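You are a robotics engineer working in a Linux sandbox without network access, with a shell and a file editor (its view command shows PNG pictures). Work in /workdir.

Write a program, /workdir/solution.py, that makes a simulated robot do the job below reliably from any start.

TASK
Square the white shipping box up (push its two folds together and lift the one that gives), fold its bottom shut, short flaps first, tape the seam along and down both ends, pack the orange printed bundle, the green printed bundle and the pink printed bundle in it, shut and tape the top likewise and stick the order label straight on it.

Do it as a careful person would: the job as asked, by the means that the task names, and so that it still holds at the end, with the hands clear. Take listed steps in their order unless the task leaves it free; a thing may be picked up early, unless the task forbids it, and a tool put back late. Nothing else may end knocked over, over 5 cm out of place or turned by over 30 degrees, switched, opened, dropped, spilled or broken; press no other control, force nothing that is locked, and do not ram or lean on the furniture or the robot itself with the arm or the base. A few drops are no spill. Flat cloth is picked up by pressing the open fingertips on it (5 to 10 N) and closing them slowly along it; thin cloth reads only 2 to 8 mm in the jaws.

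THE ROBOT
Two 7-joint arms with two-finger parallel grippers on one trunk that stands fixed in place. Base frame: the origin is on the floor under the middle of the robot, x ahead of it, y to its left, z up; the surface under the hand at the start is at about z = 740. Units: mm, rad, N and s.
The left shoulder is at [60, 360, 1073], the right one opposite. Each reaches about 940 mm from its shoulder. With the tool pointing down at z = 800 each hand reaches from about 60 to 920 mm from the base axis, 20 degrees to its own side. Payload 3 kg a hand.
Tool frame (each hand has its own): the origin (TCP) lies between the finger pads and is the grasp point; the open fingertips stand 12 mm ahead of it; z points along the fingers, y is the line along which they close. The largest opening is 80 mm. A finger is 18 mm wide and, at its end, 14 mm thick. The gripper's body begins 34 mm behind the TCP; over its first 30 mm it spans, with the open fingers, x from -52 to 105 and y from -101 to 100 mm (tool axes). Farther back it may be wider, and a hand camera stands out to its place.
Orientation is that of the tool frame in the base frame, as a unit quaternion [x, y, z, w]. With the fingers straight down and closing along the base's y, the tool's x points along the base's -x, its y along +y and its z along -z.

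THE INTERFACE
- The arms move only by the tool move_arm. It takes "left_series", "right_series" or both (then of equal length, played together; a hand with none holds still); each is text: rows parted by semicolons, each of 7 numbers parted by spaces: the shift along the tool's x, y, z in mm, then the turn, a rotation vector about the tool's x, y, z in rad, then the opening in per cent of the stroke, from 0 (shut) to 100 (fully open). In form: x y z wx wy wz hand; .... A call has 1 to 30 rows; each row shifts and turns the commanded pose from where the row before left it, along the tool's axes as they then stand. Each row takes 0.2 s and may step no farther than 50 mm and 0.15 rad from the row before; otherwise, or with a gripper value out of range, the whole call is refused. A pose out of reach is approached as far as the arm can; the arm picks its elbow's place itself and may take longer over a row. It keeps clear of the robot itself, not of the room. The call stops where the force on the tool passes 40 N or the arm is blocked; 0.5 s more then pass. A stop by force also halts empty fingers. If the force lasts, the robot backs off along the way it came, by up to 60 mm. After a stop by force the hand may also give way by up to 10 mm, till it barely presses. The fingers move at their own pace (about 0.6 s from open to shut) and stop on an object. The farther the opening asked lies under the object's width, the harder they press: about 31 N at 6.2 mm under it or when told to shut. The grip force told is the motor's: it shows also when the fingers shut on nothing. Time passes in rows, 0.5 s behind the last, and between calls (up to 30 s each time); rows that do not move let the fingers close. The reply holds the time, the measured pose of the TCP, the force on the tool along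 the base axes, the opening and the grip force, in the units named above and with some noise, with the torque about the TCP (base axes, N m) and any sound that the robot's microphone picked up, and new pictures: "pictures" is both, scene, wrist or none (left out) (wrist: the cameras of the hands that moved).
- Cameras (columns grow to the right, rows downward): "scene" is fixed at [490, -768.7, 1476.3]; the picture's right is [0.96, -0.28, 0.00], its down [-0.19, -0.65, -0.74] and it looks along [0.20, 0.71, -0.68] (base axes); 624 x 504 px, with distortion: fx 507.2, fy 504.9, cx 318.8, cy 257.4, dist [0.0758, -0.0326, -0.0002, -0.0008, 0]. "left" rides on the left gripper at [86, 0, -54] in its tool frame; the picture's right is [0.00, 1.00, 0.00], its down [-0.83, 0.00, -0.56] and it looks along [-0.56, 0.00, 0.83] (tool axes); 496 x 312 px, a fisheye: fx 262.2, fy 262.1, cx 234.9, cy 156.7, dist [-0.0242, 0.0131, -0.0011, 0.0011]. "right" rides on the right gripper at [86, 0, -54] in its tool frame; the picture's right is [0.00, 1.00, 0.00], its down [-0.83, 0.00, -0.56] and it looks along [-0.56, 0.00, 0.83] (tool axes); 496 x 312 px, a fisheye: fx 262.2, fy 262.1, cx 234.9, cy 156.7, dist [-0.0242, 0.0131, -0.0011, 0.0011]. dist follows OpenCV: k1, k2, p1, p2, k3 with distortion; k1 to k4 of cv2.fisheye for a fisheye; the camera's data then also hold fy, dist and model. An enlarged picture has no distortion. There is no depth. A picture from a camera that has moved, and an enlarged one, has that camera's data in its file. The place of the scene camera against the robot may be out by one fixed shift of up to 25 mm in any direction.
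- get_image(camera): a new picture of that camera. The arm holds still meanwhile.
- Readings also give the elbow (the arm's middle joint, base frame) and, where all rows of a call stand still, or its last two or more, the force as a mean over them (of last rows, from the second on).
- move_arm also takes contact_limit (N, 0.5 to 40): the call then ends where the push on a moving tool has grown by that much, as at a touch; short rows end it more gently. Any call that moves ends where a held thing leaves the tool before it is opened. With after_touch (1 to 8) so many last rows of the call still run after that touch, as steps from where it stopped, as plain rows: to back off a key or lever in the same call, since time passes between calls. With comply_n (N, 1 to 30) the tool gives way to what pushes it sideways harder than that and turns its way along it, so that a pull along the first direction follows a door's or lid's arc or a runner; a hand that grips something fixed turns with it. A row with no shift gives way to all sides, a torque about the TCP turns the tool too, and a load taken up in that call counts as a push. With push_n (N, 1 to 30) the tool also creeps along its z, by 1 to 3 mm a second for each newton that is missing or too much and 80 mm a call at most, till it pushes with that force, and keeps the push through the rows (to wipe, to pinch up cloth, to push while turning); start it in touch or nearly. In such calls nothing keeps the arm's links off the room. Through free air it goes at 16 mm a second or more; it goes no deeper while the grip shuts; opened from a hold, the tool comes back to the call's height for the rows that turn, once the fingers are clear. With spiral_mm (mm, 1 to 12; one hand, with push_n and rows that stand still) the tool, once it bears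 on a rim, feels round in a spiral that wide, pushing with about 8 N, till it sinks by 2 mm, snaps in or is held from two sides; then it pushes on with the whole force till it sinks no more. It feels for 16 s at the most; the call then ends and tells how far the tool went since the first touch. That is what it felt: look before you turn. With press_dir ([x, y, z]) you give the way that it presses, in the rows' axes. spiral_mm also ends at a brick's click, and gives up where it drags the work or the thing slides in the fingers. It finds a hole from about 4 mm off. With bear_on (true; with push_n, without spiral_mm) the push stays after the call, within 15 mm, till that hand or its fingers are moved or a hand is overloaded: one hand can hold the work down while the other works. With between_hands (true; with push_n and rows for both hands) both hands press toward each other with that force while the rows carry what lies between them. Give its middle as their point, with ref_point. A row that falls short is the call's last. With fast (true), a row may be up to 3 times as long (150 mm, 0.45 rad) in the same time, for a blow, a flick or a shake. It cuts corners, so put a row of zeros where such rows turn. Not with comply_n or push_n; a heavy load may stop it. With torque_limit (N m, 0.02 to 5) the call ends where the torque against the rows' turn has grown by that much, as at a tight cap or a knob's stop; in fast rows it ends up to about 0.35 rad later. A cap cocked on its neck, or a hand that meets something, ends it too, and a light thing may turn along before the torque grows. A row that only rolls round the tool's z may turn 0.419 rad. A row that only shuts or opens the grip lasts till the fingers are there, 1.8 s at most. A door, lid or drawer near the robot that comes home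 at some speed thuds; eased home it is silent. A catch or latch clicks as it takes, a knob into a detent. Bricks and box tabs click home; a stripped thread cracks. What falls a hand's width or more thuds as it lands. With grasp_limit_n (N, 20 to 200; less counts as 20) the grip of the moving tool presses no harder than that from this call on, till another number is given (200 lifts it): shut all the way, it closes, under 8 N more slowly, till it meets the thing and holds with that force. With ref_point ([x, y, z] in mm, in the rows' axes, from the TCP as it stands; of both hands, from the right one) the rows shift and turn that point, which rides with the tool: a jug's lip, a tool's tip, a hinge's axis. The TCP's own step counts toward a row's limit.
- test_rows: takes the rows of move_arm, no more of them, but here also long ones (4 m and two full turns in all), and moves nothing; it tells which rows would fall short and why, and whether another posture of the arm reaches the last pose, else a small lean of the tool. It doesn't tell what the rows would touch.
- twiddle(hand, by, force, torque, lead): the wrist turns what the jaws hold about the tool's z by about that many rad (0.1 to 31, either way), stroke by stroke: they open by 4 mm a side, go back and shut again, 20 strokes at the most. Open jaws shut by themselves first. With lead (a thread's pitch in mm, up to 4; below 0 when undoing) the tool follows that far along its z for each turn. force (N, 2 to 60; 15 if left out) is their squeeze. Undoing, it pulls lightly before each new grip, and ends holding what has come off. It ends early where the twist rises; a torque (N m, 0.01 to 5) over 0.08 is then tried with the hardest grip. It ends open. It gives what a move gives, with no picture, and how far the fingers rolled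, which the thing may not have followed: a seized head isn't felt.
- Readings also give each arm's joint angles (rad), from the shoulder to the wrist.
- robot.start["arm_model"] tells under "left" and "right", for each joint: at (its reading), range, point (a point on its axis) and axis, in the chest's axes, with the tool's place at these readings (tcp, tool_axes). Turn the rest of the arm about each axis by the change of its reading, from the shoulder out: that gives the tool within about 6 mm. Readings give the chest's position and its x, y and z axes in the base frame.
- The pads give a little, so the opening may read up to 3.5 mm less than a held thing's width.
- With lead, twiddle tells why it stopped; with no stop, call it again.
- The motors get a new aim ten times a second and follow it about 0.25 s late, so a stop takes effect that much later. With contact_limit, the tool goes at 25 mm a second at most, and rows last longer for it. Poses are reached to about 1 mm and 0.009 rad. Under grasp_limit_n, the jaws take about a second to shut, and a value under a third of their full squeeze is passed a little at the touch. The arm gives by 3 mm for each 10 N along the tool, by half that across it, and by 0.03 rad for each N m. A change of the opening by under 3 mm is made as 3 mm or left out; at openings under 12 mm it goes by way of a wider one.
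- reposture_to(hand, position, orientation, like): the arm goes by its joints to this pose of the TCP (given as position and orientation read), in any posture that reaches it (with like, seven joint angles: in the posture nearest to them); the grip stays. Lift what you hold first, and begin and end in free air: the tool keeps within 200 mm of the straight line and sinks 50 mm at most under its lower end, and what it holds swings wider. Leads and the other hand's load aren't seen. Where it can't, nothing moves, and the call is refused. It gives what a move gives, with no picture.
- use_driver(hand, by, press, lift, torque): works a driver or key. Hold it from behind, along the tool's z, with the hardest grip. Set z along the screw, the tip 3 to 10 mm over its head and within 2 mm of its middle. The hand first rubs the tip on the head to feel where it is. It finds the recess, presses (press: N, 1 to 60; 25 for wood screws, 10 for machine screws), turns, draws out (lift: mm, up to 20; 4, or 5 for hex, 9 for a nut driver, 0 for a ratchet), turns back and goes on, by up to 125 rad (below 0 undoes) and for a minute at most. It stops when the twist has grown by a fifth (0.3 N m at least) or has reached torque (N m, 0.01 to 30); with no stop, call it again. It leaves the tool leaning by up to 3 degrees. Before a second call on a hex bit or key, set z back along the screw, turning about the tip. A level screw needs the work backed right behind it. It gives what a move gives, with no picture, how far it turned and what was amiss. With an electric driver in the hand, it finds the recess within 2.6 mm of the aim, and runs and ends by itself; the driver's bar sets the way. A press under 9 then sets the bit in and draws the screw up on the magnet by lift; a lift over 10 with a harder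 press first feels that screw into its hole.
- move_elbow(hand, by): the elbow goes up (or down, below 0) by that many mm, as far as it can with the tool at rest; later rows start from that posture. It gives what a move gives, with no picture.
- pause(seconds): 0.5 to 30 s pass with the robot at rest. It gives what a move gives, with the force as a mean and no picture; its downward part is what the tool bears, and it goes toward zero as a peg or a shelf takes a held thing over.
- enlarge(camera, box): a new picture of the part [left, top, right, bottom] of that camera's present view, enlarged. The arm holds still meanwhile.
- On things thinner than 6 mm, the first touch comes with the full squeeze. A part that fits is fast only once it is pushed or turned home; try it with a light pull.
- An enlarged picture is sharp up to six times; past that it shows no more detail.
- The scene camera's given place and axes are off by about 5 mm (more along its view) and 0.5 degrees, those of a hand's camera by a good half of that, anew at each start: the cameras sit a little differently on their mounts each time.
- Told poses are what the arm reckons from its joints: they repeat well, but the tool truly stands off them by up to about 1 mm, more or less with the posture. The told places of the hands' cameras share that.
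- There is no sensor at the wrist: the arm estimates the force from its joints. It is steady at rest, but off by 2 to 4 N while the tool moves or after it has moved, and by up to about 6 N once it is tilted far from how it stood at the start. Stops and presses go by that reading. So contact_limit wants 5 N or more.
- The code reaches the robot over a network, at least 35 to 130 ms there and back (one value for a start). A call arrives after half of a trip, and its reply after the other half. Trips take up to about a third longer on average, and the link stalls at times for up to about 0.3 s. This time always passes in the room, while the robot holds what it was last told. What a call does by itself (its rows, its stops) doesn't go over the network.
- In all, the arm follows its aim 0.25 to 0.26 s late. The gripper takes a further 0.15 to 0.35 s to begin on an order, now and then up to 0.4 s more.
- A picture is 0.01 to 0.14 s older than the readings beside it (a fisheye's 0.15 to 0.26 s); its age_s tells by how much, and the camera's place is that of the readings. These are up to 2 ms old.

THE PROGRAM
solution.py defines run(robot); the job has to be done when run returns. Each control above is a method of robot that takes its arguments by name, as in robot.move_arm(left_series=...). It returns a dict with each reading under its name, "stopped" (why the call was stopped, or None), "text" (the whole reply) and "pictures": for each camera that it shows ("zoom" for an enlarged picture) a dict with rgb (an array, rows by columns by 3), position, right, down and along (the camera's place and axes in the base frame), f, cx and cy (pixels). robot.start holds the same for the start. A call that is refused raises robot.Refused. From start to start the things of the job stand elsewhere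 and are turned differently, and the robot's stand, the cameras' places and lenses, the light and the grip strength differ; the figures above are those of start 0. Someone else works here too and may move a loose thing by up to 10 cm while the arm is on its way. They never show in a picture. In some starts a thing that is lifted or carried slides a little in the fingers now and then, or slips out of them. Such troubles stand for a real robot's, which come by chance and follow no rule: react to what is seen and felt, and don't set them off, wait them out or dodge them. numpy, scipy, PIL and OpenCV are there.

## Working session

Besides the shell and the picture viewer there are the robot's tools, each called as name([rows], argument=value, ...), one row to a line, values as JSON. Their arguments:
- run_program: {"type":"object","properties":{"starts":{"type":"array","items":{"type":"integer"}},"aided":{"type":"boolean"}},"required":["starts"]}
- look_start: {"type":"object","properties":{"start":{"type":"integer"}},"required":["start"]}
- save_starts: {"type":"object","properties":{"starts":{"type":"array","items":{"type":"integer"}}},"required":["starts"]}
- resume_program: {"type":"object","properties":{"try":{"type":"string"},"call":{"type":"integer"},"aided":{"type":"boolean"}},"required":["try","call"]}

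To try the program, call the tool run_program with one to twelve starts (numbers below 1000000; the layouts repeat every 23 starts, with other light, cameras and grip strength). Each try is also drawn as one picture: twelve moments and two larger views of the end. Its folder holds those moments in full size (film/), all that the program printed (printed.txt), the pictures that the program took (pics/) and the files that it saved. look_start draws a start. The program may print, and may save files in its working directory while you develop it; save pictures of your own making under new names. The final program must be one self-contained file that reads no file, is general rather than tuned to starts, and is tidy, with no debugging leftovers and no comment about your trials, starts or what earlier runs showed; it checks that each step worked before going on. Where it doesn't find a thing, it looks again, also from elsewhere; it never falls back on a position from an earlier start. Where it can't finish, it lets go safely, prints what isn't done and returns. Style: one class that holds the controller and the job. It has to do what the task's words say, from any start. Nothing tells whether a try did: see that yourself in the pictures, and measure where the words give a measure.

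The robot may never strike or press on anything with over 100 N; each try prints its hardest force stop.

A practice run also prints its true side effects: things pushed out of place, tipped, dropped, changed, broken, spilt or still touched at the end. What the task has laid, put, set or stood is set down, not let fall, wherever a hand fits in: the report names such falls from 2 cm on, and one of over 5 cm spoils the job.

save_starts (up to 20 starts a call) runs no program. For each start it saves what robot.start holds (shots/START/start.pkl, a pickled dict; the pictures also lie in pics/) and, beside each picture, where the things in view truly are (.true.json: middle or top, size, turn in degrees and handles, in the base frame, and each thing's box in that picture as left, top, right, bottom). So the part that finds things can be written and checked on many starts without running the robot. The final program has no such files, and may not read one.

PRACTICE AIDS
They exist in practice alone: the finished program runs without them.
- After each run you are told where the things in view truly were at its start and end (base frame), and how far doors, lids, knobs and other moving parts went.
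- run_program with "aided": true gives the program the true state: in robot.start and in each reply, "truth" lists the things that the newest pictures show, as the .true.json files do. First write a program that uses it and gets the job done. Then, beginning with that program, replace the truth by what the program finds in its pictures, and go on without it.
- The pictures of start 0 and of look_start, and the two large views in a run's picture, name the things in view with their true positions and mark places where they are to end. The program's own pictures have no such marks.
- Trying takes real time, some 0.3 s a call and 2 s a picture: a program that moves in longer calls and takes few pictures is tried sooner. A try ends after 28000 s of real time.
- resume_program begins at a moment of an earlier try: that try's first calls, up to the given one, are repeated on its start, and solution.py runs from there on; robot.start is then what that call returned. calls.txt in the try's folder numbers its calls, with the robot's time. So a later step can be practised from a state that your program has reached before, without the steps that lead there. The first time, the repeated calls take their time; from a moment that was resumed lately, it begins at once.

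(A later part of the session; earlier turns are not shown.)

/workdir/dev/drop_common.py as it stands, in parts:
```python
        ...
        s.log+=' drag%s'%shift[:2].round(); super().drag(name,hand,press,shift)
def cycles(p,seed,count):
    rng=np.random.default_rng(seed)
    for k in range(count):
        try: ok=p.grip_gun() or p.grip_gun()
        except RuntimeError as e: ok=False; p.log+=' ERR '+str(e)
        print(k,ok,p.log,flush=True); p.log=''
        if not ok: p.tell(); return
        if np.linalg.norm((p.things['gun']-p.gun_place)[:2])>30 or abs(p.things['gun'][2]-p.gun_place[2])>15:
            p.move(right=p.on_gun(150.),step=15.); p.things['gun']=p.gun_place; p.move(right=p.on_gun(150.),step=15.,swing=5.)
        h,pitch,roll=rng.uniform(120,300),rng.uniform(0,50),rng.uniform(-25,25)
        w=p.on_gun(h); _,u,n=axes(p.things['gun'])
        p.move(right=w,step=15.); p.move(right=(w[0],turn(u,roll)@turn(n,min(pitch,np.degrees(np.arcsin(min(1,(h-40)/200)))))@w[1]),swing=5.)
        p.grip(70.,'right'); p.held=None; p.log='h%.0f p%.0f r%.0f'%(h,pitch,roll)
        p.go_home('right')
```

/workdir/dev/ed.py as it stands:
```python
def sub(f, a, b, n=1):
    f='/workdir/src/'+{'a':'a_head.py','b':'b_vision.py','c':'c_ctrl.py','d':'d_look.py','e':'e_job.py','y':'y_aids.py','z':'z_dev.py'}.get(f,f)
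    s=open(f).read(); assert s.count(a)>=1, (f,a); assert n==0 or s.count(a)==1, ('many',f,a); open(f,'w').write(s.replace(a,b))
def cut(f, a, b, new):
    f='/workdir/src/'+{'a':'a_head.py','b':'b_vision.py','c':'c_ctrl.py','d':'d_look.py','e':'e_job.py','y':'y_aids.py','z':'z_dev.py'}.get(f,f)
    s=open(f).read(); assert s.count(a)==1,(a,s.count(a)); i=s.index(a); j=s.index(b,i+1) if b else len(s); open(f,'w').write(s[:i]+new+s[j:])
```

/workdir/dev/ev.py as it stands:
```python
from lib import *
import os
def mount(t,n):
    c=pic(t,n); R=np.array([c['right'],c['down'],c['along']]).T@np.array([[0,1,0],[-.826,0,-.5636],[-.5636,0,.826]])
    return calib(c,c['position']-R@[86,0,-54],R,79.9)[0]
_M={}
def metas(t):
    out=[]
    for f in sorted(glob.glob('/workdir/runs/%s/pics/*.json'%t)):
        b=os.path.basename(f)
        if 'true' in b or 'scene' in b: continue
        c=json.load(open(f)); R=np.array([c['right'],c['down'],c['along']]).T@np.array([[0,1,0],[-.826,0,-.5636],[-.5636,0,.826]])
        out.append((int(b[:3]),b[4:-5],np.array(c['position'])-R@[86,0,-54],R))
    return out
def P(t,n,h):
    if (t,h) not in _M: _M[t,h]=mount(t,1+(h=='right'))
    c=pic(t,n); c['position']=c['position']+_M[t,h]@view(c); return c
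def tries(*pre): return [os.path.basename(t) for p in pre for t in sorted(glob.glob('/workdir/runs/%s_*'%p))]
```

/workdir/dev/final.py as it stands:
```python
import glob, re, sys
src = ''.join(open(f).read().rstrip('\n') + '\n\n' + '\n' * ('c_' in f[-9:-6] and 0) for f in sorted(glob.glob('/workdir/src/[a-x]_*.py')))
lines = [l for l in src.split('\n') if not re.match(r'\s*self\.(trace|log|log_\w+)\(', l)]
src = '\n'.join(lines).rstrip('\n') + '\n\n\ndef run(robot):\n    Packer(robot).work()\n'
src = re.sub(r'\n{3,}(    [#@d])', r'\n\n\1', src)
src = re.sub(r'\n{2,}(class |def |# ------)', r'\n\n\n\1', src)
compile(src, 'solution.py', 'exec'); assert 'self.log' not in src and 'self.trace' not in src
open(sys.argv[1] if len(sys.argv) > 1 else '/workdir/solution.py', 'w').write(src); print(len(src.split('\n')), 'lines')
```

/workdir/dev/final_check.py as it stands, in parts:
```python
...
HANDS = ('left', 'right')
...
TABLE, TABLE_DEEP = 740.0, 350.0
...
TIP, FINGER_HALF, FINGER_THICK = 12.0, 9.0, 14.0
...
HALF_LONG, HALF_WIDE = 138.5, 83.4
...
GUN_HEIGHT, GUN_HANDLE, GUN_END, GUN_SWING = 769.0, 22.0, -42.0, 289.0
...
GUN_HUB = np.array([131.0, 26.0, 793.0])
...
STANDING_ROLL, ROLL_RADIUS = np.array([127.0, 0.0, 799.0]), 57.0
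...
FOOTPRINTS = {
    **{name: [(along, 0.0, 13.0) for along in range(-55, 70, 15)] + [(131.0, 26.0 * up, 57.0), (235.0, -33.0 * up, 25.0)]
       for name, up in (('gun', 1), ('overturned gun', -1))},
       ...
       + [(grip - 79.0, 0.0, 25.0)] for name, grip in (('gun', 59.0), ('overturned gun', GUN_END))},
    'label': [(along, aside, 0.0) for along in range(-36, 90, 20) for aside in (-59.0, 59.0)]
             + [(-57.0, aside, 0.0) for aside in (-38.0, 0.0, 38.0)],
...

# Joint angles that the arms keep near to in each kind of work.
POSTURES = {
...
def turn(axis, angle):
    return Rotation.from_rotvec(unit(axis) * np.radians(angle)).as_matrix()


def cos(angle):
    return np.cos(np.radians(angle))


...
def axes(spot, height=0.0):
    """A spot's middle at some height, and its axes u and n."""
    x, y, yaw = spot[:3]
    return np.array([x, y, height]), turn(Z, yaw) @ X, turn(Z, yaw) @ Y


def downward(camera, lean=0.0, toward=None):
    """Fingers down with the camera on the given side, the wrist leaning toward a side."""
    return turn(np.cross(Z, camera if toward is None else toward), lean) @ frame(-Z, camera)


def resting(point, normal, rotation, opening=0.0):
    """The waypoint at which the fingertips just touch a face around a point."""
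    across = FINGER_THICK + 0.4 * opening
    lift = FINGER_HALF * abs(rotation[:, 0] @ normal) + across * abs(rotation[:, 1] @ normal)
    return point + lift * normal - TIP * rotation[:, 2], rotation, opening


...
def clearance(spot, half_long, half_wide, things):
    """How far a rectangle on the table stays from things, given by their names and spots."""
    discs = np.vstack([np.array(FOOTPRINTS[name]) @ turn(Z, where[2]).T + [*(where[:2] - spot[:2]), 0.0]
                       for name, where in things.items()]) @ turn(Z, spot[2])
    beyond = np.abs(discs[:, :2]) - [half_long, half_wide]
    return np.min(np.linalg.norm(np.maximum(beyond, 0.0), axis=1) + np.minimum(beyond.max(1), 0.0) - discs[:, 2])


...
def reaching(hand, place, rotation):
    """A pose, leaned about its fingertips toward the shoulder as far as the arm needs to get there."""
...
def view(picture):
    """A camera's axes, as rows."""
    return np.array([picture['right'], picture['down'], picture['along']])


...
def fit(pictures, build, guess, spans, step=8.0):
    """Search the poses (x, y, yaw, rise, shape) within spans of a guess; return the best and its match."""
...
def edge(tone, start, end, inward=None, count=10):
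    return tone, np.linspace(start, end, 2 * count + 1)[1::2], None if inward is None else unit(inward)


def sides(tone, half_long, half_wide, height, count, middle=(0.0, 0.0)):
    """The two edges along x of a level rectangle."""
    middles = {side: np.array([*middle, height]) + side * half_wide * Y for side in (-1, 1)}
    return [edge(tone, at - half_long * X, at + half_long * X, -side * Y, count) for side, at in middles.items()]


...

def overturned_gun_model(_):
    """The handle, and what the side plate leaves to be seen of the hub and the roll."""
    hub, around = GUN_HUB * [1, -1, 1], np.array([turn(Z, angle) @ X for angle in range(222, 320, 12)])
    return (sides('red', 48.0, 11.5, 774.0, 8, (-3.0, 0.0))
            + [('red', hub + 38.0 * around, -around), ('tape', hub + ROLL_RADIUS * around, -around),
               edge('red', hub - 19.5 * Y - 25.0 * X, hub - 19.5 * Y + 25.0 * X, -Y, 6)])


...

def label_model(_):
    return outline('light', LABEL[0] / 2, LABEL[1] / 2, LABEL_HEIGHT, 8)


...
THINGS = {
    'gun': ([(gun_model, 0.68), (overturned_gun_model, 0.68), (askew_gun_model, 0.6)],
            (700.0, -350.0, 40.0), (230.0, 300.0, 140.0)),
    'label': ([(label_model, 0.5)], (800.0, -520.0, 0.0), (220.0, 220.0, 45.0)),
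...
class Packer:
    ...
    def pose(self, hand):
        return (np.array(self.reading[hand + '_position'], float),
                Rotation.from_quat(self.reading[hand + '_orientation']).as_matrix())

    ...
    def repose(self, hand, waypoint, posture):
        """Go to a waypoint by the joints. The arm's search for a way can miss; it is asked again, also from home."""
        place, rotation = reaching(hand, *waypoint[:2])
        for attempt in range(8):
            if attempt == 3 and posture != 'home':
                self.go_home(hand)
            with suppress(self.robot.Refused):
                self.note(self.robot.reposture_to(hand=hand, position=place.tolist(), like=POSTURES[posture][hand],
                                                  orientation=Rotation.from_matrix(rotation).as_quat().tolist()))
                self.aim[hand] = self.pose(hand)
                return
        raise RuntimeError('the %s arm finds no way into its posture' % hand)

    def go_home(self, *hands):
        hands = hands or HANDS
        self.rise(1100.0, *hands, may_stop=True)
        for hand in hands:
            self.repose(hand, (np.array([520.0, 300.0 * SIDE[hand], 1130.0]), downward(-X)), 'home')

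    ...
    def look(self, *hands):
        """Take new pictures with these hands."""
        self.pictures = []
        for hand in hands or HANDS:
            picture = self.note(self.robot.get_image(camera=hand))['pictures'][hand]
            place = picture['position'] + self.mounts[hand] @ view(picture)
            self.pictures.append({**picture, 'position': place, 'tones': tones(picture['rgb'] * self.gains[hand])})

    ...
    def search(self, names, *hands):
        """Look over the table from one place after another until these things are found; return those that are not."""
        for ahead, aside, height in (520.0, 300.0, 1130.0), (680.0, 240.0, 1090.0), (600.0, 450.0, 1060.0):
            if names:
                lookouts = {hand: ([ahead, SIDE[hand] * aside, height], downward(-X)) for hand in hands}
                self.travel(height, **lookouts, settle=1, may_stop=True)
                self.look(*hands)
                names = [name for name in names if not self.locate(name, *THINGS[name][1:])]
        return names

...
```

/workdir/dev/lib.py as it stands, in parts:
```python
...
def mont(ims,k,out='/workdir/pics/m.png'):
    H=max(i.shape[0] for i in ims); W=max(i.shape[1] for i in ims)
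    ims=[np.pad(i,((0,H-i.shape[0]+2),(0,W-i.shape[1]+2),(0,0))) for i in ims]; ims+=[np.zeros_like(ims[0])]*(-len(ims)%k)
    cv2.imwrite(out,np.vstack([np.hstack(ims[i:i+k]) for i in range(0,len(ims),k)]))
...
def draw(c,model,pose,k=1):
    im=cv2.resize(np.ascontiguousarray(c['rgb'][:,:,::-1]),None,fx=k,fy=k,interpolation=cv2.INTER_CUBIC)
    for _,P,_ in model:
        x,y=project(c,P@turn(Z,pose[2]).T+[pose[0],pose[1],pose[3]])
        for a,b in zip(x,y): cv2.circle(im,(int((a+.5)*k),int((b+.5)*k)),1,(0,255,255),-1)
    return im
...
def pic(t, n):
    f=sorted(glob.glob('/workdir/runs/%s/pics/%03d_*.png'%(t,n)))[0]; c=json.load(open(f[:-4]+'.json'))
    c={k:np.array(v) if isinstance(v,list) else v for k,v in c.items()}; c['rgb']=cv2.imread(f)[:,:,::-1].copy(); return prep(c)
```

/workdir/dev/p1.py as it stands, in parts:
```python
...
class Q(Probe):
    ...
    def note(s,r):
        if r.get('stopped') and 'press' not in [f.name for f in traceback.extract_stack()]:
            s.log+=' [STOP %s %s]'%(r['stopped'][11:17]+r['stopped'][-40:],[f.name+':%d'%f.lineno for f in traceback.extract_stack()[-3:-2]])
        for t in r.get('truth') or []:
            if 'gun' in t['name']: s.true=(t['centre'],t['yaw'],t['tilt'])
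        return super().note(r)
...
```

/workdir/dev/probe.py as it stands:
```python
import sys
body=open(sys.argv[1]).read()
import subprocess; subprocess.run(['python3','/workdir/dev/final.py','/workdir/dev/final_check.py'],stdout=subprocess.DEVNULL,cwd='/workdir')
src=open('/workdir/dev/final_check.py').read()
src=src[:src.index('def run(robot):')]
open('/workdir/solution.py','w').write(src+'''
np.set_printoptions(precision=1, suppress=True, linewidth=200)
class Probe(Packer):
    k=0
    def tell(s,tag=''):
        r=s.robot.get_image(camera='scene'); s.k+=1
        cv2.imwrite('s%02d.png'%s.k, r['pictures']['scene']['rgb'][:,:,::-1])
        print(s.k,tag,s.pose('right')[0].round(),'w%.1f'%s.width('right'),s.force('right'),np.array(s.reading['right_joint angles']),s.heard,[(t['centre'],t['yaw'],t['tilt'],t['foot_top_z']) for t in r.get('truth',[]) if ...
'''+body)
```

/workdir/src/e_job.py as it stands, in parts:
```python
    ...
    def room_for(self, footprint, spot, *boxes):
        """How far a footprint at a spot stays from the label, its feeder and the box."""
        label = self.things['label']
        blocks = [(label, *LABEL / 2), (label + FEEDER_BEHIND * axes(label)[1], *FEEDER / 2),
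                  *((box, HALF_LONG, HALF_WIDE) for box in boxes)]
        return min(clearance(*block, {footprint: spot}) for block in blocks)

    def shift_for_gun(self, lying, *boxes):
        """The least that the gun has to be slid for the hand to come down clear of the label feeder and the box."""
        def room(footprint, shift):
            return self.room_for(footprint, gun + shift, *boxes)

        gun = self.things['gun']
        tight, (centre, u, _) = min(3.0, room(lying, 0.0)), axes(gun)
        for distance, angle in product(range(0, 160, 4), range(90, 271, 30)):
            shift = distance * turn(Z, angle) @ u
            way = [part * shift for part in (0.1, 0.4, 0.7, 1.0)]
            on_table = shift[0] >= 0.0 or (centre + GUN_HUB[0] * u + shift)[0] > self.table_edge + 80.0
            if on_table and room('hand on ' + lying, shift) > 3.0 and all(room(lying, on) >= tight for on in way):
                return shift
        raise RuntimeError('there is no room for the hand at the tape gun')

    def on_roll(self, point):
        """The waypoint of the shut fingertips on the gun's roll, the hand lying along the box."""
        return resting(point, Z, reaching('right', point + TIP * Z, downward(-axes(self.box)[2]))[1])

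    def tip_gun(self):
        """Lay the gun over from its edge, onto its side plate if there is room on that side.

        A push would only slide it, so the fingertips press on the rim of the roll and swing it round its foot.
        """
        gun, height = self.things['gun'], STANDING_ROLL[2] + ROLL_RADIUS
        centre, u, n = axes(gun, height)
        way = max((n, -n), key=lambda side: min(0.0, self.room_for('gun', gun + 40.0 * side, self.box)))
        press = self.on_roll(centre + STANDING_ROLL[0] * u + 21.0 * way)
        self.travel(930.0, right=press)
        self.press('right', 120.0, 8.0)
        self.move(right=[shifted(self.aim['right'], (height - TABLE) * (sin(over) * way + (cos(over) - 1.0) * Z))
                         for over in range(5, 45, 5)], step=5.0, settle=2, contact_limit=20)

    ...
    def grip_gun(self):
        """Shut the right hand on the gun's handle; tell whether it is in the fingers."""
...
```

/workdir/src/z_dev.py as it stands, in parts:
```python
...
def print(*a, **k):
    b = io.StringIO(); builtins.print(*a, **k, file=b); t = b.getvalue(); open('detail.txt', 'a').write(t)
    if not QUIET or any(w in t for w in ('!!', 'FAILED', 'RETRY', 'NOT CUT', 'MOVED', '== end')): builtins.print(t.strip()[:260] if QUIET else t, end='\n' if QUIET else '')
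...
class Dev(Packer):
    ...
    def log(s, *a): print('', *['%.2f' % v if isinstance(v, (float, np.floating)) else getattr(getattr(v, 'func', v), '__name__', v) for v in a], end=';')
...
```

```bash
cd /workdir/dev; cat > t1.py <<'E'
from ev import *
def broad(f,k): return [(t,p,k*i) for t,p,i in f]
def o2(_):
    hub, around = GUN_HUB * [1, -1, 1], np.array([turn(Z, angle) @ X for angle in range(222, 320, 12)])
    return (broad(sides('red', 48.0, 15.0, 769.0, 10, (-3.0, 0.0)),2.5)
            + [('red', hub + 28.0 * around[2:-2]-8*Z, None), ('tape', hub + 57 * around-15*Z, -4*around),
               edge('red', hub - 19.5 * Y - 25.0 * X, hub - 19.5 * Y + 25.0 * X, -Y, 6)])
L=[('135_start%d'%s,n) for s,n in ((220,151),(220,156),(220,158),(220,160),(220,170),(224,197),(224,203),(224,215),(227,206),(222,155),(223,206))]
M=mount('129_start226',2)
def PP(t,n):
    if t[-3:]!='226': return P(t,n,'right')
    c=pic(t,n); c['position']=c['position']+M@view(c); return c
L+=[('132_start226',337),('129_start226',120),('129_start226',138),('129_start226',145),('131_start226',173),('133_start226',500),('133_start226',549)]
ims=[]
for t,n in L:
    c=PP(t,n)
    r=[fit([c],m,[780,-270,0,0,0],[170,250,180,0,0]) for m in (overturned_gun_model,o2)]
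    print(t,n,[('%s %.2f'%(p[:3].round(),q)) for p,q in r]); ims.append(draw(c,o2(0),r[1][0]))
mont([ims[i] for i in (0,2,8,11)],2)
E
python3 t1.py
```

```text
135_start220 151 ['[ 900. -212.  -77.] 0.56', '[ 908. -218.  -79.] 0.78']
135_start220 156 ['[ 899. -216.  -76.] 0.57', '[ 922. -213.  -86.] 0.64']
135_start220 158 ['[ 907. -217.  -80.] 0.65', '[ 919. -210.  -85.] 0.86']
135_start220 160 ['[ 917. -214.  -84.] 0.56', '[ 905. -211.  -79.] 0.66']
135_start220 170 ['[ 920. -210.  -86.] 0.47', '[ 919. -209.  -86.] 0.80']
135_start224 197 ['[916. -37. -62.] 0.45', '[913. -37. -61.] 0.47']
135_start224 203 ['[915. -39. -62.] 0.43', '[926. -43. -65.] 0.40']
135_start224 215 ['[929. -35. -68.] 0.49', '[919. -41. -62.] 0.55']
135_start227 206 ['[ 853. -101.  -29.] 0.83', '[ 868. -108.  -30.] 0.88']
135_start222 155 ['[ 691. -219.  -26.] 0.44', '[ 689. -212.  -29.] 0.55']
135_start223 206 ['[ 908. -124. -109.] 0.29', '[ 900. -130. -109.] 0.58']
132_start226 337 ['[ 651. -475.   48.] 0.98', '[ 658. -470.   48.] 0.98']
129_start226 120 ['[ 919. -454.  139.] 0.45', '[ 779. -353.    4.] 0.46']
129_start226 138 ['[ 714. -390.   14.] 0.33', '[ 711. -391.    9.] 0.66']
129_start226 145 ['[ 707. -391.    7.] 0.31', '[ 708. -392.    1.] 0.71']
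131_start226 173 ['[ 836. -412. -168.] 0.49', '[ 665. -391.   14.] 0.74']
133_start226 500 ['[ 895. -396. -177.] 0.31', '[ 798. -368.  -28.] 0.55']
133_start226 549 ['[ 893. -393. -175.] 0.34', '[ 646. -348.   -8.] 0.55']
```

```bash
cd /workdir/dev; cat > tmp_e.py <<'E'
from ed import *
cut('b','def overturned_gun_model(_):','def label_model(_):','''def fallen_handle():
    """The gun's handle, to within the width that it shows from any side."""
    return [(tone, points, 2.2 * inward) for tone, points, inward in sides('red', 50.0, 15.5, 769.0, 10, (-2.0, 0.0))]


def overturned_gun_model(_):
    """The handle, and what the side plate leaves to be seen of the hub and the roll."""
    hub, around = GUN_HUB * [1, -1, 1], np.array([turn(Z, angle) @ X for angle in range(222, 320, 12)])
    return fallen_handle() + [('red', hub + 28.0 * around[2:-2] - 8.0 * Z, None),
                              ('tape', hub + ROLL_RADIUS * around - 15.0 * Z, -4.0 * around),
                              edge('red', hub - 19.5 * Y - 25.0 * X, hub - 19.5 * Y + 25.0 * X, -Y, 6)]


def askew_gun_model(_):
    """The handle and the top of the roll, with the gun on its edge or at a slant."""
    rim = np.array([STANDING_ROLL + ROLL_RADIUS * turn(Y, -angle) @ X for angle in range(40, 150, 12)])
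    return fallen_handle() + [('tape', rim + 24.0 * side * Y, -side * Y) for side in (-1, 1)]


''')
sub('b',"""(overturned_gun_model, 0.68), (askew_gun_model, 0.6)],
            (700.0, -350.0, 40.0), (230.0, 300.0, 140.0)),""","""(overturned_gun_model, 0.77), (askew_gun_model, 0.62)],
            (720.0, -300.0, 0.0), (250.0, 350.0, 180.0)),""")
sub('d',"""        for ahead, aside, height in (520.0, 300.0, 1130.0), (680.0, 240.0, 1090.0), (600.0, 450.0, 1060.0):
""","""        for ahead, aside, height in LOOKOUTS:
""")
sub('a',"""# Joint angles that""","""# Where a hand looks over the table from: ahead, to its own side, and up.
LOOKOUTS = [(520.0, 300.0, 1130.0), (680.0, 240.0, 1090.0), (860.0, 170.0, 1060.0), (600.0, 450.0, 1060.0)]

# Joint angles that""")
cut('e','    def shift_for_gun(self, lying, *boxes):','    def tip_gun(self):','''    def shift_for_gun(self, lying, *boxes):
        """The least that the gun has to be slid for the hand to come down clear of the label feeder and the box."""
        def room(footprint, shift):
            return self.room_for(footprint, gun + shift, *boxes)

        def depth(spot):
            return spot[0] + GUN_HUB[0] * cos(spot[2]) - self.table_edge

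        gun = self.things['gun']
        tight, deepest = min(3.0, room(lying, 0.0)), max(300.0, depth(self.gun_place if self.gun_taken else gun) + 20.0)
        for angles in range(90, 271, 30), range(-60, 61, 30):
            for distance, angle in product(range(0, 200, 4), angles):
                shift = distance * turn(Z, angle) @ axes(gun)[1]
                if (80.0 < depth(gun + shift) < deepest and room('hand on ' + lying, shift) > 3.0
                        and all(room(lying, part * shift) >= tight for part in (0.1, 0.4, 0.7, 1.0))):
                    return shift
        raise RuntimeError('there is no room for the hand at the tape gun')

    def on_roll(self, point):
        """The waypoint of the shut fingertips on the gun's roll, clear of the box and of the back of the table."""
        def room(heading):
            hand = {'hand': np.array([*point[:2], heading])}
            back = np.array([self.table_edge + TABLE_DEEP + 300.0, 0.0, 0.0])
            return min(20.0, clearance(self.box, HALF_LONG, HALF_WIDE, hand), clearance(back, 200.0, 2000.0, hand))

        camera = turn(Z, max(self.box[2] + np.arange(90.0, -31.0, -15.0), key=room)) @ -X
        return resting(point, Z, reaching('right', point + TIP * Z, downward(camera))[1])

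''')
cut('a',"""    **{name: [(along, 0.0, 13.0)""","""    'label': [(along, aside, 0.0)""","""    **{name: [(along, 0.0, 13.0) for along in range(-55, 70, 15)] + [(131.0, 26 * up, 57.0), (235.0, -33 * up, 25.0)]
       for name, up in (('gun', 1), ('overturned gun', -1))},
    **{name: [(grip + along, aside, 0.0) for along in (-39.0, 0.0, 39.0) for aside in np.linspace(-101.0, 101.0, 9)]
       + [(grip - 79.0, 0.0, 25.0)]
       for name, grip in (('hand', 0.0), ('hand on gun', 59.0), ('hand on overturned gun', GUN_END))},
""")
E
python3 tmp_e.py
python3 - <<'E'
s=open('drop_common.py').read(); s=s[:s.index('def cycles')]
open('p1.py','w').write(s+'''
S={220:([630,-372,3],[773,-515,0],[653,-73,-12],533),222:([630,-372,3],[773,-515,0],[654,-70,-14],533),223:([803,-424,-4],[768,-615,20],[682,-78,-16],551),
   224:([696,-400,11],[785,-551,5],[690,-69,-15],558),227:([637,-229,-3],[896,-387,-27],[654,39,-11],526)}
def run(robot):
    p=Q(robot); p.note(robot.pause(seconds=0.5)); p.aim={h:p.pose(h) for h in HANDS}; p.opening={'left':0.,'right':70.}
    g,l,b,p.table_edge=S[START]; p.gun_taken=True
    p.gun_place=np.array(g,float); p.things={'gun':p.gun_place,'label':np.array(l,float)}; p.box=np.array(b,float)
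    p.go_home('right')
    try: print(p.grip_gun())
    except RuntimeError as e: print('ERR',e)
    print(p.log[:900]); p.tell()
START=220
''')
E
python3 probe.py p1.py; for s in 220 222 223 224 227; do echo $s; awk '{print $1,$2,$4}' ../runs/135_start$s/calls.txt | grep -B1 reposture | tail -22 | tr '\n' ';' | sed 's/move_arm/m/g; s/reposture_to/R/g;s/--;//g'; echo; done; grep -n "table_edge" ../runs/118_start83/log.txt | head -2
```

```text
220
50 132.0 R;51 134.7 R;63 191.2 m;64 193.8 R;65 196.4 R;95 287.0 m;96 289.3 R;122 346.8 m;123 349.9 R;127 355.8 m;128 357.2 R;135 378.2 m;136 379.6 R;138 383.6 m;139 385.1 R;140 385.9 R;
222
39 110.4 R;49 130.0 m;50 132.7 R;51 135.3 R;63 192.2 m;64 194.7 R;65 197.2 R;95 286.1 m;96 288.4 R;122 341.3 m;123 344.0 R;127 347.9 m;128 349.3 R;132 355.7 m;133 357.2 R;134 358.9 R;
223
95 281.7 m;96 284.1 R;121 335.9 m;122 339.1 R;138 370.6 m;139 373.6 R;155 403.2 m;156 406.3 R;160 412.0 m;161 414.8 R;168 436.4 m;169 438.3 R;171 442.2 m;172 443.8 R;173 444.5 R;
224
92 314.6 R;93 317.2 R;105 372.8 m;106 375.2 R;107 377.9 R;137 466.7 m;138 469.1 R;164 524.5 m;165 527.5 R;169 533.5 m;170 535.2 R;177 559.2 m;178 561.2 R;180 565.0 m;181 566.7 R;182 567.5 R;
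227
112 318.6 m;113 321.5 R;117 326.6 m;118 328.0 R;124 335.1 m;125 337.4 R;141 368.2 m;142 371.5 R;146 376.7 m;147 378.9 R;152 391.5 m;153 393.9 R;200 537.1 m;201 538.5 R;202 542.0 R;
```

```bash
cd /workdir/dev; sed -i "s/S\[START\]/S[min({349.9:220,344.0:222,406.3:223,527.5:224,371.5:227}.items(),key=lambda e:abs(e[0]-robot.start['time']))[1]]/; /^START/d" p1.py; python3 probe.py p1.py
```

```text
(no output)
```

resume_program(try="135_start220", call=123, aided=true)

```text
start 220: the program ran to its end; ended at 462 s after 42 calls; force stops 0; side effects: order box back bottom is still touched; order box front bottom is still touched; picture: runs/136_start220/film.png
truly, at the start (base frame, mm): white shipping box middle [703.0, 20.0, 742.0], turned -90.0 degrees; orange printed bundle middle [728.0, 215.0, 754.0], turned 1.0 degrees; white shipping box inside top [663.0, 20.0, 823.0], turned -90.0 degrees; green printed bundle middle [734.0, 290.0, 754.0], turned -1.0 degrees; pink printed bundle middle [751.0, 448.0, 754.0], turned 126.0 degrees; order label middle [773.0, -515.0, 815.0], turned -90.0 degrees; white shipping box back bottom flap middle [617.0, -140.0, 751.0], turned to 0.0 degrees (shut 90.0, open 0.0); white shipping box back wall middle [703.0, -140.0, 751.0], turned to 178.0 degrees (shut 90.0, open 0.0); white shipping box back top flap middle [789.0, -140.0, 751.0], turned to 0.0 degrees (shut 90.0, open 0.0); white shipping box front bottom flap middle [617.0, 20.0, 742.0], turned to 0.0 degrees (shut 90.0, open 0.0); white shipping box left bottom flap middle [621.0, 75.0, 748.0], turned to 0.0 degrees (shut 90.0, open 0.0); white shipping box left wall middle [703.0, 75.0, 748.0], turned to 2.0 degrees (shut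 90.0, open 0.0); white shipping box front top flap middle [789.0, 20.0, 742.0], turned to 0.0 degrees (shut 90.0, open 0.0); red tape gun middle [742.0, -376.0, 769.0], turned 2.0 degrees; white shipping box left top flap middle [785.0, 75.0, 748.0], turned to 0.0 degrees (shut 90.0, open 0.0)
truly, at the end (base frame, mm): white shipping box middle [635.0, -147.0, 866.0], turned -12.0 degrees; orange printed bundle middle [728.0, 215.0, 754.0], turned 1.0 degrees; white shipping box inside top [652.0, -67.0, 906.0], turned -12.0 degrees; green printed bundle middle [734.0, 290.0, 754.0], turned -1.0 degrees; pink printed bundle middle [751.0, 448.0, 754.0], turned 126.0 degrees; order label middle [773.0, -515.0, 815.0], turned -90.0 degrees; white shipping box left bottom flap middle [561.0, -48.0, 906.0], turned to 92.3 degrees (shut 90.0, open 0.0); white shipping box left wall middle [522.0, -38.0, 866.0], turned to 87.6 degrees (shut 90.0, open 0.0); white shipping box front bottom flap middle [644.0, -107.0, 912.0], turned to 90.3 degrees (shut 90.0, open 0.0); white shipping box back bottom flap middle [667.0, -28.0, 912.0], turned to 90.4 degrees (shut 90.0, open 0.0); white shipping box left top flap middle [522.0, -38.0, 784.0], turned to 0.0 degrees (shut 90.0, open 0.0); white shipping box back wall middle [676.0, 12.0, 866.0], turned to 92.4 degrees (shut 90.0, open 0.0); white shipping box front top flap middle [635.0, -147.0, 780.0], turned to -0.9 degrees (shut 90.0, open 0.0); white shipping box back top flap middle [676.0, 12.0, 780.0], turned to -0.4 degrees (shut 90.0, open 0.0); white shipping box right bottom flap middle [750.0, -86.0, 905.0], turned to 95.0 degrees (shut 90.0, open 0.0); white shipping box right top flap middle [789.0, -97.0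, 784.0], turned to -0.0 degrees (shut 90.0, open 0.0)
truly, parts that move: white shipping box back bottom flap turns from 90 (shut) to 0 (open) degrees: 0 at the start, -0.2 to 90.5 on the way, 90.4 at the end; white shipping box back wall turns from 90 (shut) to 0 (open) degrees: 178 at the start, 45 to 178 on the way, 92.4 at the end; white shipping box back top flap turns from 90 (shut) to 0 (open) degrees: 0 at the start, -0.8 to 0.4 on the way, -0.4 at the end; white shipping box front bottom flap turns from 90 (shut) to 0 (open) degrees: 0 at the start, 0 to 90.4 on the way, 90.3 at the end; white shipping box left bottom flap turns from 90 (shut) to 0 (open) degrees: 0 at the start, 0 to 152.1 on the way, 92.3 at the end; white shipping box left wall turns from 90 (shut) to 0 (open) degrees: 2 at the start, 2 to 135 on the way, 87.6 at the end; white shipping box front top flap turns from 90 (shut) to 0 (open) degrees: 0 at the start, -1 to 2.7 on the way, -0.9 at the end; white shipping box left top flap turns from 90 (shut) to 0 (open) degrees: 0 at the start, 0 to 0 on the way, 0 at the end
ERR not found: gun
 |([906.0, -312.0, 767.0], -90.0, 176)
1  [ 520. -300. 1130.] w55.9 [-0.3 -0.7 -0.1] [ 0.1 -0.3  0.   2.2  0.   1.2  0.1]  []
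```

resume_program(try="135_start222", call=123, aided=true)

```text
start 222: the program ran to its end; ended at 367 s after 17 calls; force stops 0; side effects: order box back bottom is still touched; order box front bottom is still touched; tape gun is still touched; picture: runs/137_start222/film.png
truly, at the start (base frame, mm): white shipping box middle [703.0, 20.0, 742.0], turned -90.0 degrees; orange printed bundle middle [728.0, 215.0, 754.0], turned 1.0 degrees; white shipping box inside top [663.0, 20.0, 823.0], turned -90.0 degrees; green printed bundle middle [734.0, 290.0, 754.0], turned -1.0 degrees; pink printed bundle middle [794.0, 407.0, 754.0], turned -10.0 degrees; order label middle [773.0, -515.0, 815.0], turned -90.0 degrees; white shipping box back wall middle [703.0, -140.0, 751.0], turned to 178.0 degrees (shut 90.0, open 0.0); white shipping box back bottom flap middle [617.0, -140.0, 751.0], turned to 0.0 degrees (shut 90.0, open 0.0); white shipping box right bottom flap middle [621.0, -195.0, 745.0], turned to -0.0 degrees (shut 90.0, open 0.0); white shipping box back top flap middle [789.0, -140.0, 751.0], turned to 0.0 degrees (shut 90.0, open 0.0); white shipping box front bottom flap middle [617.0, 20.0, 742.0], turned to 0.0 degrees (shut 90.0, open 0.0); red tape gun middle [742.0, -376.0, 769.0], turned 2.0 degrees; white shipping box front top flap middle [789.0, 20.0, 742.0], turned to 0.0 degrees (shut 90.0, open 0.0); white shipping box left wall middle [703.0, 75.0, 748.0], turned to 2.0 degrees (shut 90.0, open 0.0); white shipping box left bottom flap middle [621.0, 75.0, 748.0], turned to 0.0 degrees (shut 90.0, open 0.0); white shipping box left top flap middle [785.0, 75.0, 748.0], turned to 0.0 degrees (shut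 90.0, open 0.0)
truly, at the end (base frame, mm): orange printed bundle middle [728.0, 215.0, 754.0], turned 1.0 degrees; white shipping box inside top [652.0, -71.0, 906.0], turned -14.0 degrees; green printed bundle middle [734.0, 290.0, 754.0], turned -1.0 degrees; pink printed bundle middle [794.0, 407.0, 754.0], turned -10.0 degrees; white shipping box left bottom flap middle [562.0, -50.0, 907.0], turned to 91.6 degrees (shut 90.0, open 0.0); red tape gun middle [770.0, -283.0, 769.0], turned -48.0 degrees; white shipping box left wall middle [523.0, -38.0, 866.0], turned to 87.7 degrees (shut 90.0, open 0.0); white shipping box front bottom flap middle [642.0, -111.0, 912.0], turned to 90.3 degrees (shut 90.0, open 0.0); white shipping box back bottom flap middle [668.0, -33.0, 912.0], turned to 90.4 degrees (shut 90.0, open 0.0); white shipping box left top flap middle [523.0, -38.0, 784.0], turned to 0.0 degrees (shut 90.0, open 0.0); white shipping box back wall middle [678.0, 7.0, 866.0], turned to 92.3 degrees (shut 90.0, open 0.0); white shipping box front top flap middle [633.0, -149.0, 780.0], turned to 1.7 degrees (shut 90.0, open 0.0); white shipping box back top flap middle [678.0, 7.0, 780.0], turned to 0.3 degrees (shut 90.0, open 0.0); white shipping box right bottom flap middle [749.0, -94.0, 906.0], turned to 93.6 degrees (shut 90.0, open 0.0); label feeder middle [800.0, -516.0, 777.0], turned -91.0 degrees; box leaflet middle [1042.0, -60.0, 873.0], turned -90.0 degrees
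truly, parts that move: white shipping box back wall turns from 90 (shut) to 0 (open) degrees: 178 at the start, 45 to 178 on the way, 92.3 at the end; white shipping box back bottom flap turns from 90 (shut) to 0 (open) degrees: 0 at the start, -0.2 to 90.4 on the way, 90.4 at the end; white shipping box right bottom flap turns from 90 (shut) to 0 (open) degrees: -0 at the start, -0 to 153.8 on the way, 93.6 at the end; white shipping box back top flap turns from 90 (shut) to 0 (open) degrees: 0 at the start, -0.4 to 0.5 on the way, 0.3 at the end; white shipping box front bottom flap turns from 90 (shut) to 0 (open) degrees: 0 at the start, 0 to 90.4 on the way, 90.3 at the end; white shipping box front top flap turns from 90 (shut) to 0 (open) degrees: 0 at the start, 0 to 2.6 on the way, 1.7 at the end; white shipping box left wall turns from 90 (shut) to 0 (open) degrees: 2 at the start, 2 to 135 on the way, 87.7 at the end; white shipping box left bottom flap turns from 90 (shut) to 0 (open) degrees: 0 at the start, 0 to 150.8 on the way, 91.6 at the end
True
 |([768.0, -278.0, 769.0], -49.0, 0) gun[ 692. -222.  -48.]
1  [ 739. -274.  770.] w22.0 [ 0.2  1.  -0.6] [ 0.2  0.8 -0.1  1.7 -0.   0.6  1. ]  [([770.0, -283.0, 769.0], -48.0, 0, [740.0, 798.0])]
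```

resume_program(try="135_start227", call=142, aided=true)

```text
start 227: the program ran to its end; ended at 494 s after 63 calls; force stops 0; side effects: order box back bottom is still touched; order box front bottom is still touched; picture: runs/138_start227/film.png
truly, at the start (base frame, mm): white shipping box middle [650.0, 159.0, 742.0], turned -66.0 degrees; orange printed bundle middle [795.0, 350.0, 754.0], turned -2.0 degrees; white shipping box inside top [614.0, 143.0, 823.0], turned -66.0 degrees; green printed bundle middle [734.0, 437.0, 754.0], turned 10.0 degrees; pink printed bundle middle [742.0, 565.0, 754.0], turned 14.0 degrees; order label middle [896.0, -387.0, 815.0], turned -117.0 degrees; white shipping box back bottom flap middle [638.0, -22.0, 751.0], turned to 0.0 degrees (shut 90.0, open 0.0); white shipping box back wall middle [716.0, 14.0, 751.0], turned to 178.0 degrees (shut 90.0, open 0.0); red tape gun middle [733.0, -215.0, 769.0], turned -3.0 degrees; white shipping box front bottom flap middle [572.0, 123.0, 742.0], turned to 0.0 degrees (shut 90.0, open 0.0); white shipping box left bottom flap middle [552.0, 175.0, 748.0], turned to 0.0 degrees (shut 90.0, open 0.0); white shipping box back top flap middle [795.0, 49.0, 751.0], turned to 0.0 degrees (shut 90.0, open 0.0); white shipping box left wall middle [627.0, 209.0, 748.0], turned to 2.0 degrees (shut 90.0, open 0.0); white shipping box front top flap middle [729.0, 195.0, 742.0], turned to 0.0 degrees (shut 90.0, open 0.0); white shipping box left top flap middle [702.0, 243.0, 748.0], turned to 0.0 degrees (shut 90.0, open 0.0)
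truly, at the end (base frame, mm): white shipping box middle [638.0, -42.0, 866.0], turned -11.0 degrees; orange printed bundle middle [795.0, 350.0, 754.0], turned -2.0 degrees; white shipping box inside top [654.0, 39.0, 906.0], turned -11.0 degrees; green printed bundle middle [734.0, 437.0, 754.0], turned 10.0 degrees; pink printed bundle middle [742.0, 565.0, 754.0], turned 14.0 degrees; order label middle [896.0, -387.0, 815.0], turned -117.0 degrees; white shipping box left bottom flap middle [560.0, 56.0, 906.0], turned to 93.1 degrees (shut 90.0, open 0.0); white shipping box left wall middle [521.0, 64.0, 866.0], turned to 89.0 degrees (shut 90.0, open 0.0); white shipping box front bottom flap middle [646.0, -2.0, 912.0], turned to 90.4 degrees (shut 90.0, open 0.0); white shipping box back bottom flap middle [664.0, 79.0, 912.0], turned to 90.4 degrees (shut 90.0, open 0.0); white shipping box left top flap middle [521.0, 64.0, 784.0], turned to 0.0 degrees (shut 90.0, open 0.0); white shipping box back wall middle [672.0, 119.0, 867.0], turned to 91.0 degrees (shut 90.0, open 0.0); red tape gun middle [928.0, -163.0, 767.0], turned -31.0 degrees; white shipping box back top flap middle [672.0, 119.0, 780.0], turned to 0.3 degrees (shut 90.0, open 0.0); white shipping box right bottom flap middle [750.0, 21.0, 906.0], turned to 92.9 degrees (shut 90.0, open 0.0); label feeder middle [919.0, -399.0, 777.0], turned -117.0 degrees
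truly, parts that move: white shipping box back bottom flap turns from 90 (shut) to 0 (open) degrees: 0 at the start, -0.3 to 90.4 on the way, 90.4 at the end; white shipping box back wall turns from 90 (shut) to 0 (open) degrees: 178 at the start, 45 to 178 on the way, 91 at the end; white shipping box front bottom flap turns from 90 (shut) to 0 (open) degrees: 0 at the start, -0.1 to 90.4 on the way, 90.4 at the end; white shipping box left bottom flap turns from 90 (shut) to 0 (open) degrees: 0 at the start, 0 to 153.2 on the way, 93.1 at the end; white shipping box back top flap turns from 90 (shut) to 0 (open) degrees: 0 at the start, 0 to 0.8 on the way, 0.3 at the end; white shipping box left wall turns from 90 (shut) to 0 (open) degrees: 2 at the start, 2 to 135 on the way, 89 at the end; white shipping box front top flap turns from 90 (shut) to 0 (open) degrees: 0 at the start, 0 to 1.6 on the way, 1 at the end; white shipping box left top flap turns from 90 (shut) to 0 (open) degrees: 0 at the start, 0 to 0 on the way, 0 at the end
ERR the tape gun cannot be laid ready
 |([928.0, -163.0, 767.0], -31.0, 176) ove[ 863. -112.  -30.] drag[-156.  -91.] |None ove[ 858. -109.  -30.] drag[-153.  -89.] |None ove[ 865. -112.  -30.] drag[-160.  -93.] |([928.0, -163.0, 767.0], -31.0, 176) ove[ 863. -110.  -30.] drag[-157.  -91.] |None ove[ 861. -112.  -30.] drag[-156.  -91.] |None ove[ 857. -109.  -30.] drag[-153.  -90.] |None ove[ 857. -108.  -30.] drag[-150.  -86.] |None ove[ 857. -108.  -30.] drag[-149.  -87.] |None ove[ 863. -113.  -30.] drag[-156.  -92.]
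1  [ 955. -202.  924.] w55.7 [ 0.9 -0.9 -1.1] [ 0.2  1.4  0.   0.4 -0.   0.7  0.1]  [([928.0, -163.0, 767.0], -31.0, 176, [727.0, 808.0])]
```

resume_program(try="135_start224", call=165, aided=true)

```text
start 224: the program ran to its end; ended at 571 s after 18 calls; force stops 0; side effects: order box back bottom is still touched; order box front bottom is still touched; picture: runs/139_start224/film.png
truly, at the start (base frame, mm): white shipping box middle [679.0, -3.0, 742.0], turned -85.0 degrees; orange printed bundle middle [758.0, 202.0, 754.0], turned -1.0 degrees; white shipping box inside top [640.0, -6.0, 823.0], turned -85.0 degrees; green printed bundle middle [782.0, 281.0, 754.0], turned -2.0 degrees; pink printed bundle middle [839.0, 389.0, 754.0], turned -16.0 degrees; order label middle [785.0, -551.0, 815.0], turned -85.0 degrees; white shipping box back bottom flap middle [606.0, -169.0, 751.0], turned to 0.0 degrees (shut 90.0, open 0.0); white shipping box front bottom flap middle [593.0, -10.0, 742.0], turned to 0.0 degrees (shut 90.0, open 0.0); white shipping box back wall middle [692.0, -162.0, 751.0], turned to 178.0 degrees (shut 90.0, open 0.0); white shipping box left bottom flap middle [593.0, 46.0, 748.0], turned to 0.0 degrees (shut 90.0, open 0.0); white shipping box left wall middle [675.0, 52.0, 748.0], turned to 2.0 degrees (shut 90.0, open 0.0); white shipping box back top flap middle [778.0, -155.0, 751.0], turned to 0.0 degrees (shut 90.0, open 0.0); white shipping box left top flap middle [757.0, 59.0, 748.0], turned to 0.0 degrees (shut 90.0, open 0.0); white shipping box front top flap middle [765.0, 4.0, 742.0], turned to 0.0 degrees (shut 90.0, open 0.0)
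truly, at the end (base frame, mm): white shipping box middle [666.0, -149.0, 866.0], turned -15.0 degrees; orange printed bundle middle [758.0, 202.0, 754.0], turned -1.0 degrees; white shipping box inside top [688.0, -70.0, 906.0], turned -15.0 degrees; green printed bundle middle [782.0, 281.0, 754.0], turned -2.0 degrees; pink printed bundle middle [839.0, 389.0, 754.0], turned -16.0 degrees; order label middle [785.0, -551.0, 815.0], turned -85.0 degrees; white shipping box left bottom flap middle [597.0, -46.0, 907.0], turned to 92.1 degrees (shut 90.0, open 0.0); white shipping box left wall middle [558.0, -34.0, 866.0], turned to 88.1 degrees (shut 90.0, open 0.0); white shipping box front bottom flap middle [677.0, -109.0, 912.0], turned to 90.4 degrees (shut 90.0, open 0.0); white shipping box back bottom flap middle [703.0, -31.0, 912.0], turned to 90.4 degrees (shut 90.0, open 0.0); white shipping box left top flap middle [558.0, -34.0, 784.0], turned to 0.0 degrees (shut 90.0, open 0.0); white shipping box back wall middle [714.0, 8.0, 866.0], turned to 91.9 degrees (shut 90.0, open 0.0); white shipping box right bottom flap middle [783.0, -94.0, 905.0], turned to 94.7 degrees (shut 90.0, open 0.0); white shipping box right wall middle [822.0, -106.0, 866.0], turned to 88.1 degrees (shut 90.0, open 0.0); white shipping box front top flap middle [667.0, -148.0, 780.0], turned to 1.1 degrees (shut 90.0, open 0.0); white shipping box back top flap middle [714.0, 8.0, 780.0], turned to 0.8 degrees (shut 90.0, open 0.0)
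truly, parts that move: white shipping box back bottom flap turns from 90 (shut) to 0 (open) degrees: 0 at the start, 0 to 90.4 on the way, 90.4 at the end; white shipping box front bottom flap turns from 90 (shut) to 0 (open) degrees: 0 at the start, -0.2 to 90.4 on the way, 90.4 at the end; white shipping box back wall turns from 90 (shut) to 0 (open) degrees: 178 at the start, 45 to 178 on the way, 91.9 at the end; white shipping box left bottom flap turns from 90 (shut) to 0 (open) degrees: 0 at the start, 0 to 151.6 on the way, 92.1 at the end; white shipping box left wall turns from 90 (shut) to 0 (open) degrees: 2 at the start, 2 to 135 on the way, 88.1 at the end; white shipping box back top flap turns from 90 (shut) to 0 (open) degrees: 0 at the start, -0.2 to 0.8 on the way, 0.8 at the end; white shipping box left top flap turns from 90 (shut) to 0 (open) degrees: 0 at the start, 0 to 0 on the way, 0 at the end; white shipping box front top flap turns from 90 (shut) to 0 (open) degrees: 0 at the start, 0 to 2.7 on the way, 1.1 at the end
ERR there is no room for the hand at the tape gun
 |([940.0, -133.0, 767.0], -65.0, 176) ove[921. -51. -62.]
1  [ 874.  -60. 1038.] w56.0 [ 0.9 -1.1 -0.9] [ 0.3  1.2  0.1  0.4 -0.1  1.2  0.4]  []
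```

```bash
cd /workdir/dev; tail -n +143 ../runs/138_start227/calls.txt | head -20 | tr '\n' ';' | sed 's/move_arm/m/g; s/get_image/I/g; s/reposture_to/R/g'; echo; python3 - <<'E'
from ev import *
t='136_start220'; M=mount('135_start220',2); ims=[]
for n,h,p,R in metas(t):
    if n<140: continue
    c=pic(t,n); c['position']=c['position']+M@view(c)
    print(n,p.round(),[('%s %.2f'%(p[:3].round(),q)) for m in (overturned_gun_model,askew_gun_model) for p,q in [fit([c],m,[880,-250,0,0,0],[90,130,180,0,0])]])
print(sorted(os.listdir('/workdir/runs/138_start227/film')))
E
```

```text
143 372.6 s pause;144 373.4 s m;145 374.2 s R;146 376.0 s m;147 376.1 s I;148 379.2 s m;149 380.6 s R;150 381.8 s m;151 381.9 s I;152 388.4 s m;153 389.2 s R;154 392.1 s m;155 392.2 s I;156 395.4 s m;157 397.6 s m;158 400.1 s m;159 400.2 s I;160 403.8 s m;161 405.2 s m;162 407.2 s m;
154 [ 629. -372. 1029.] ['[ 908. -217.  -80.] 0.75', '[ 906. -225.   82.] 0.60']
159 [ 521. -300. 1130.] ['[ 921. -215.  -85.] 0.67', '[ 902. -217.   96.] 0.45']
161 [ 680. -241. 1090.] ['[ 918. -222.  -85.] 0.86', '[ 917. -213.   93.] 0.52']
166 [ 915. -220. 1028.] ['[ 932. -300.  101.] 0.21', '[ 924. -228.  -88.] 0.13']
170 [ 521. -301. 1130.] ['[ 903. -219.  -90.] 0.66', '[ 904. -336.   94.] 0.46']
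173 [ 681. -241. 1090.] ['[ 920. -217.  -85.] 0.85', '[ 919. -212.   92.] 0.53']
177 [ 916. -220. 1026.] ['[ 923. -209.   91.] 0.27', '[ 922. -229.   84.] 0.32']
181 [ 520. -301. 1130.] ['[ 904. -222.  -79.] 0.77', '[ 904. -336.   94.] 0.45']
184 [ 681. -240. 1090.] ['[ 919. -215.  -85.] 0.85', '[ 918. -211.   94.] 0.52']
188 [ 916. -219. 1029.] ['[ 930. -300.   99.] 0.19', '[ 924. -192.   89.] 0.13']
192 [ 520. -300. 1130.] ['[ 923. -216.  -86.] 0.67', '[ 904. -337.   93.] 0.43']
['00_0s.png', '01_30s.png', '02_48s.png', '03_100s.png', '04_120s.png', '05_145s.png', '06_203s.png', '07_268s.png', '08_315s.png', '09_395s.png', '10_463s.png', '11_494s.png']
```

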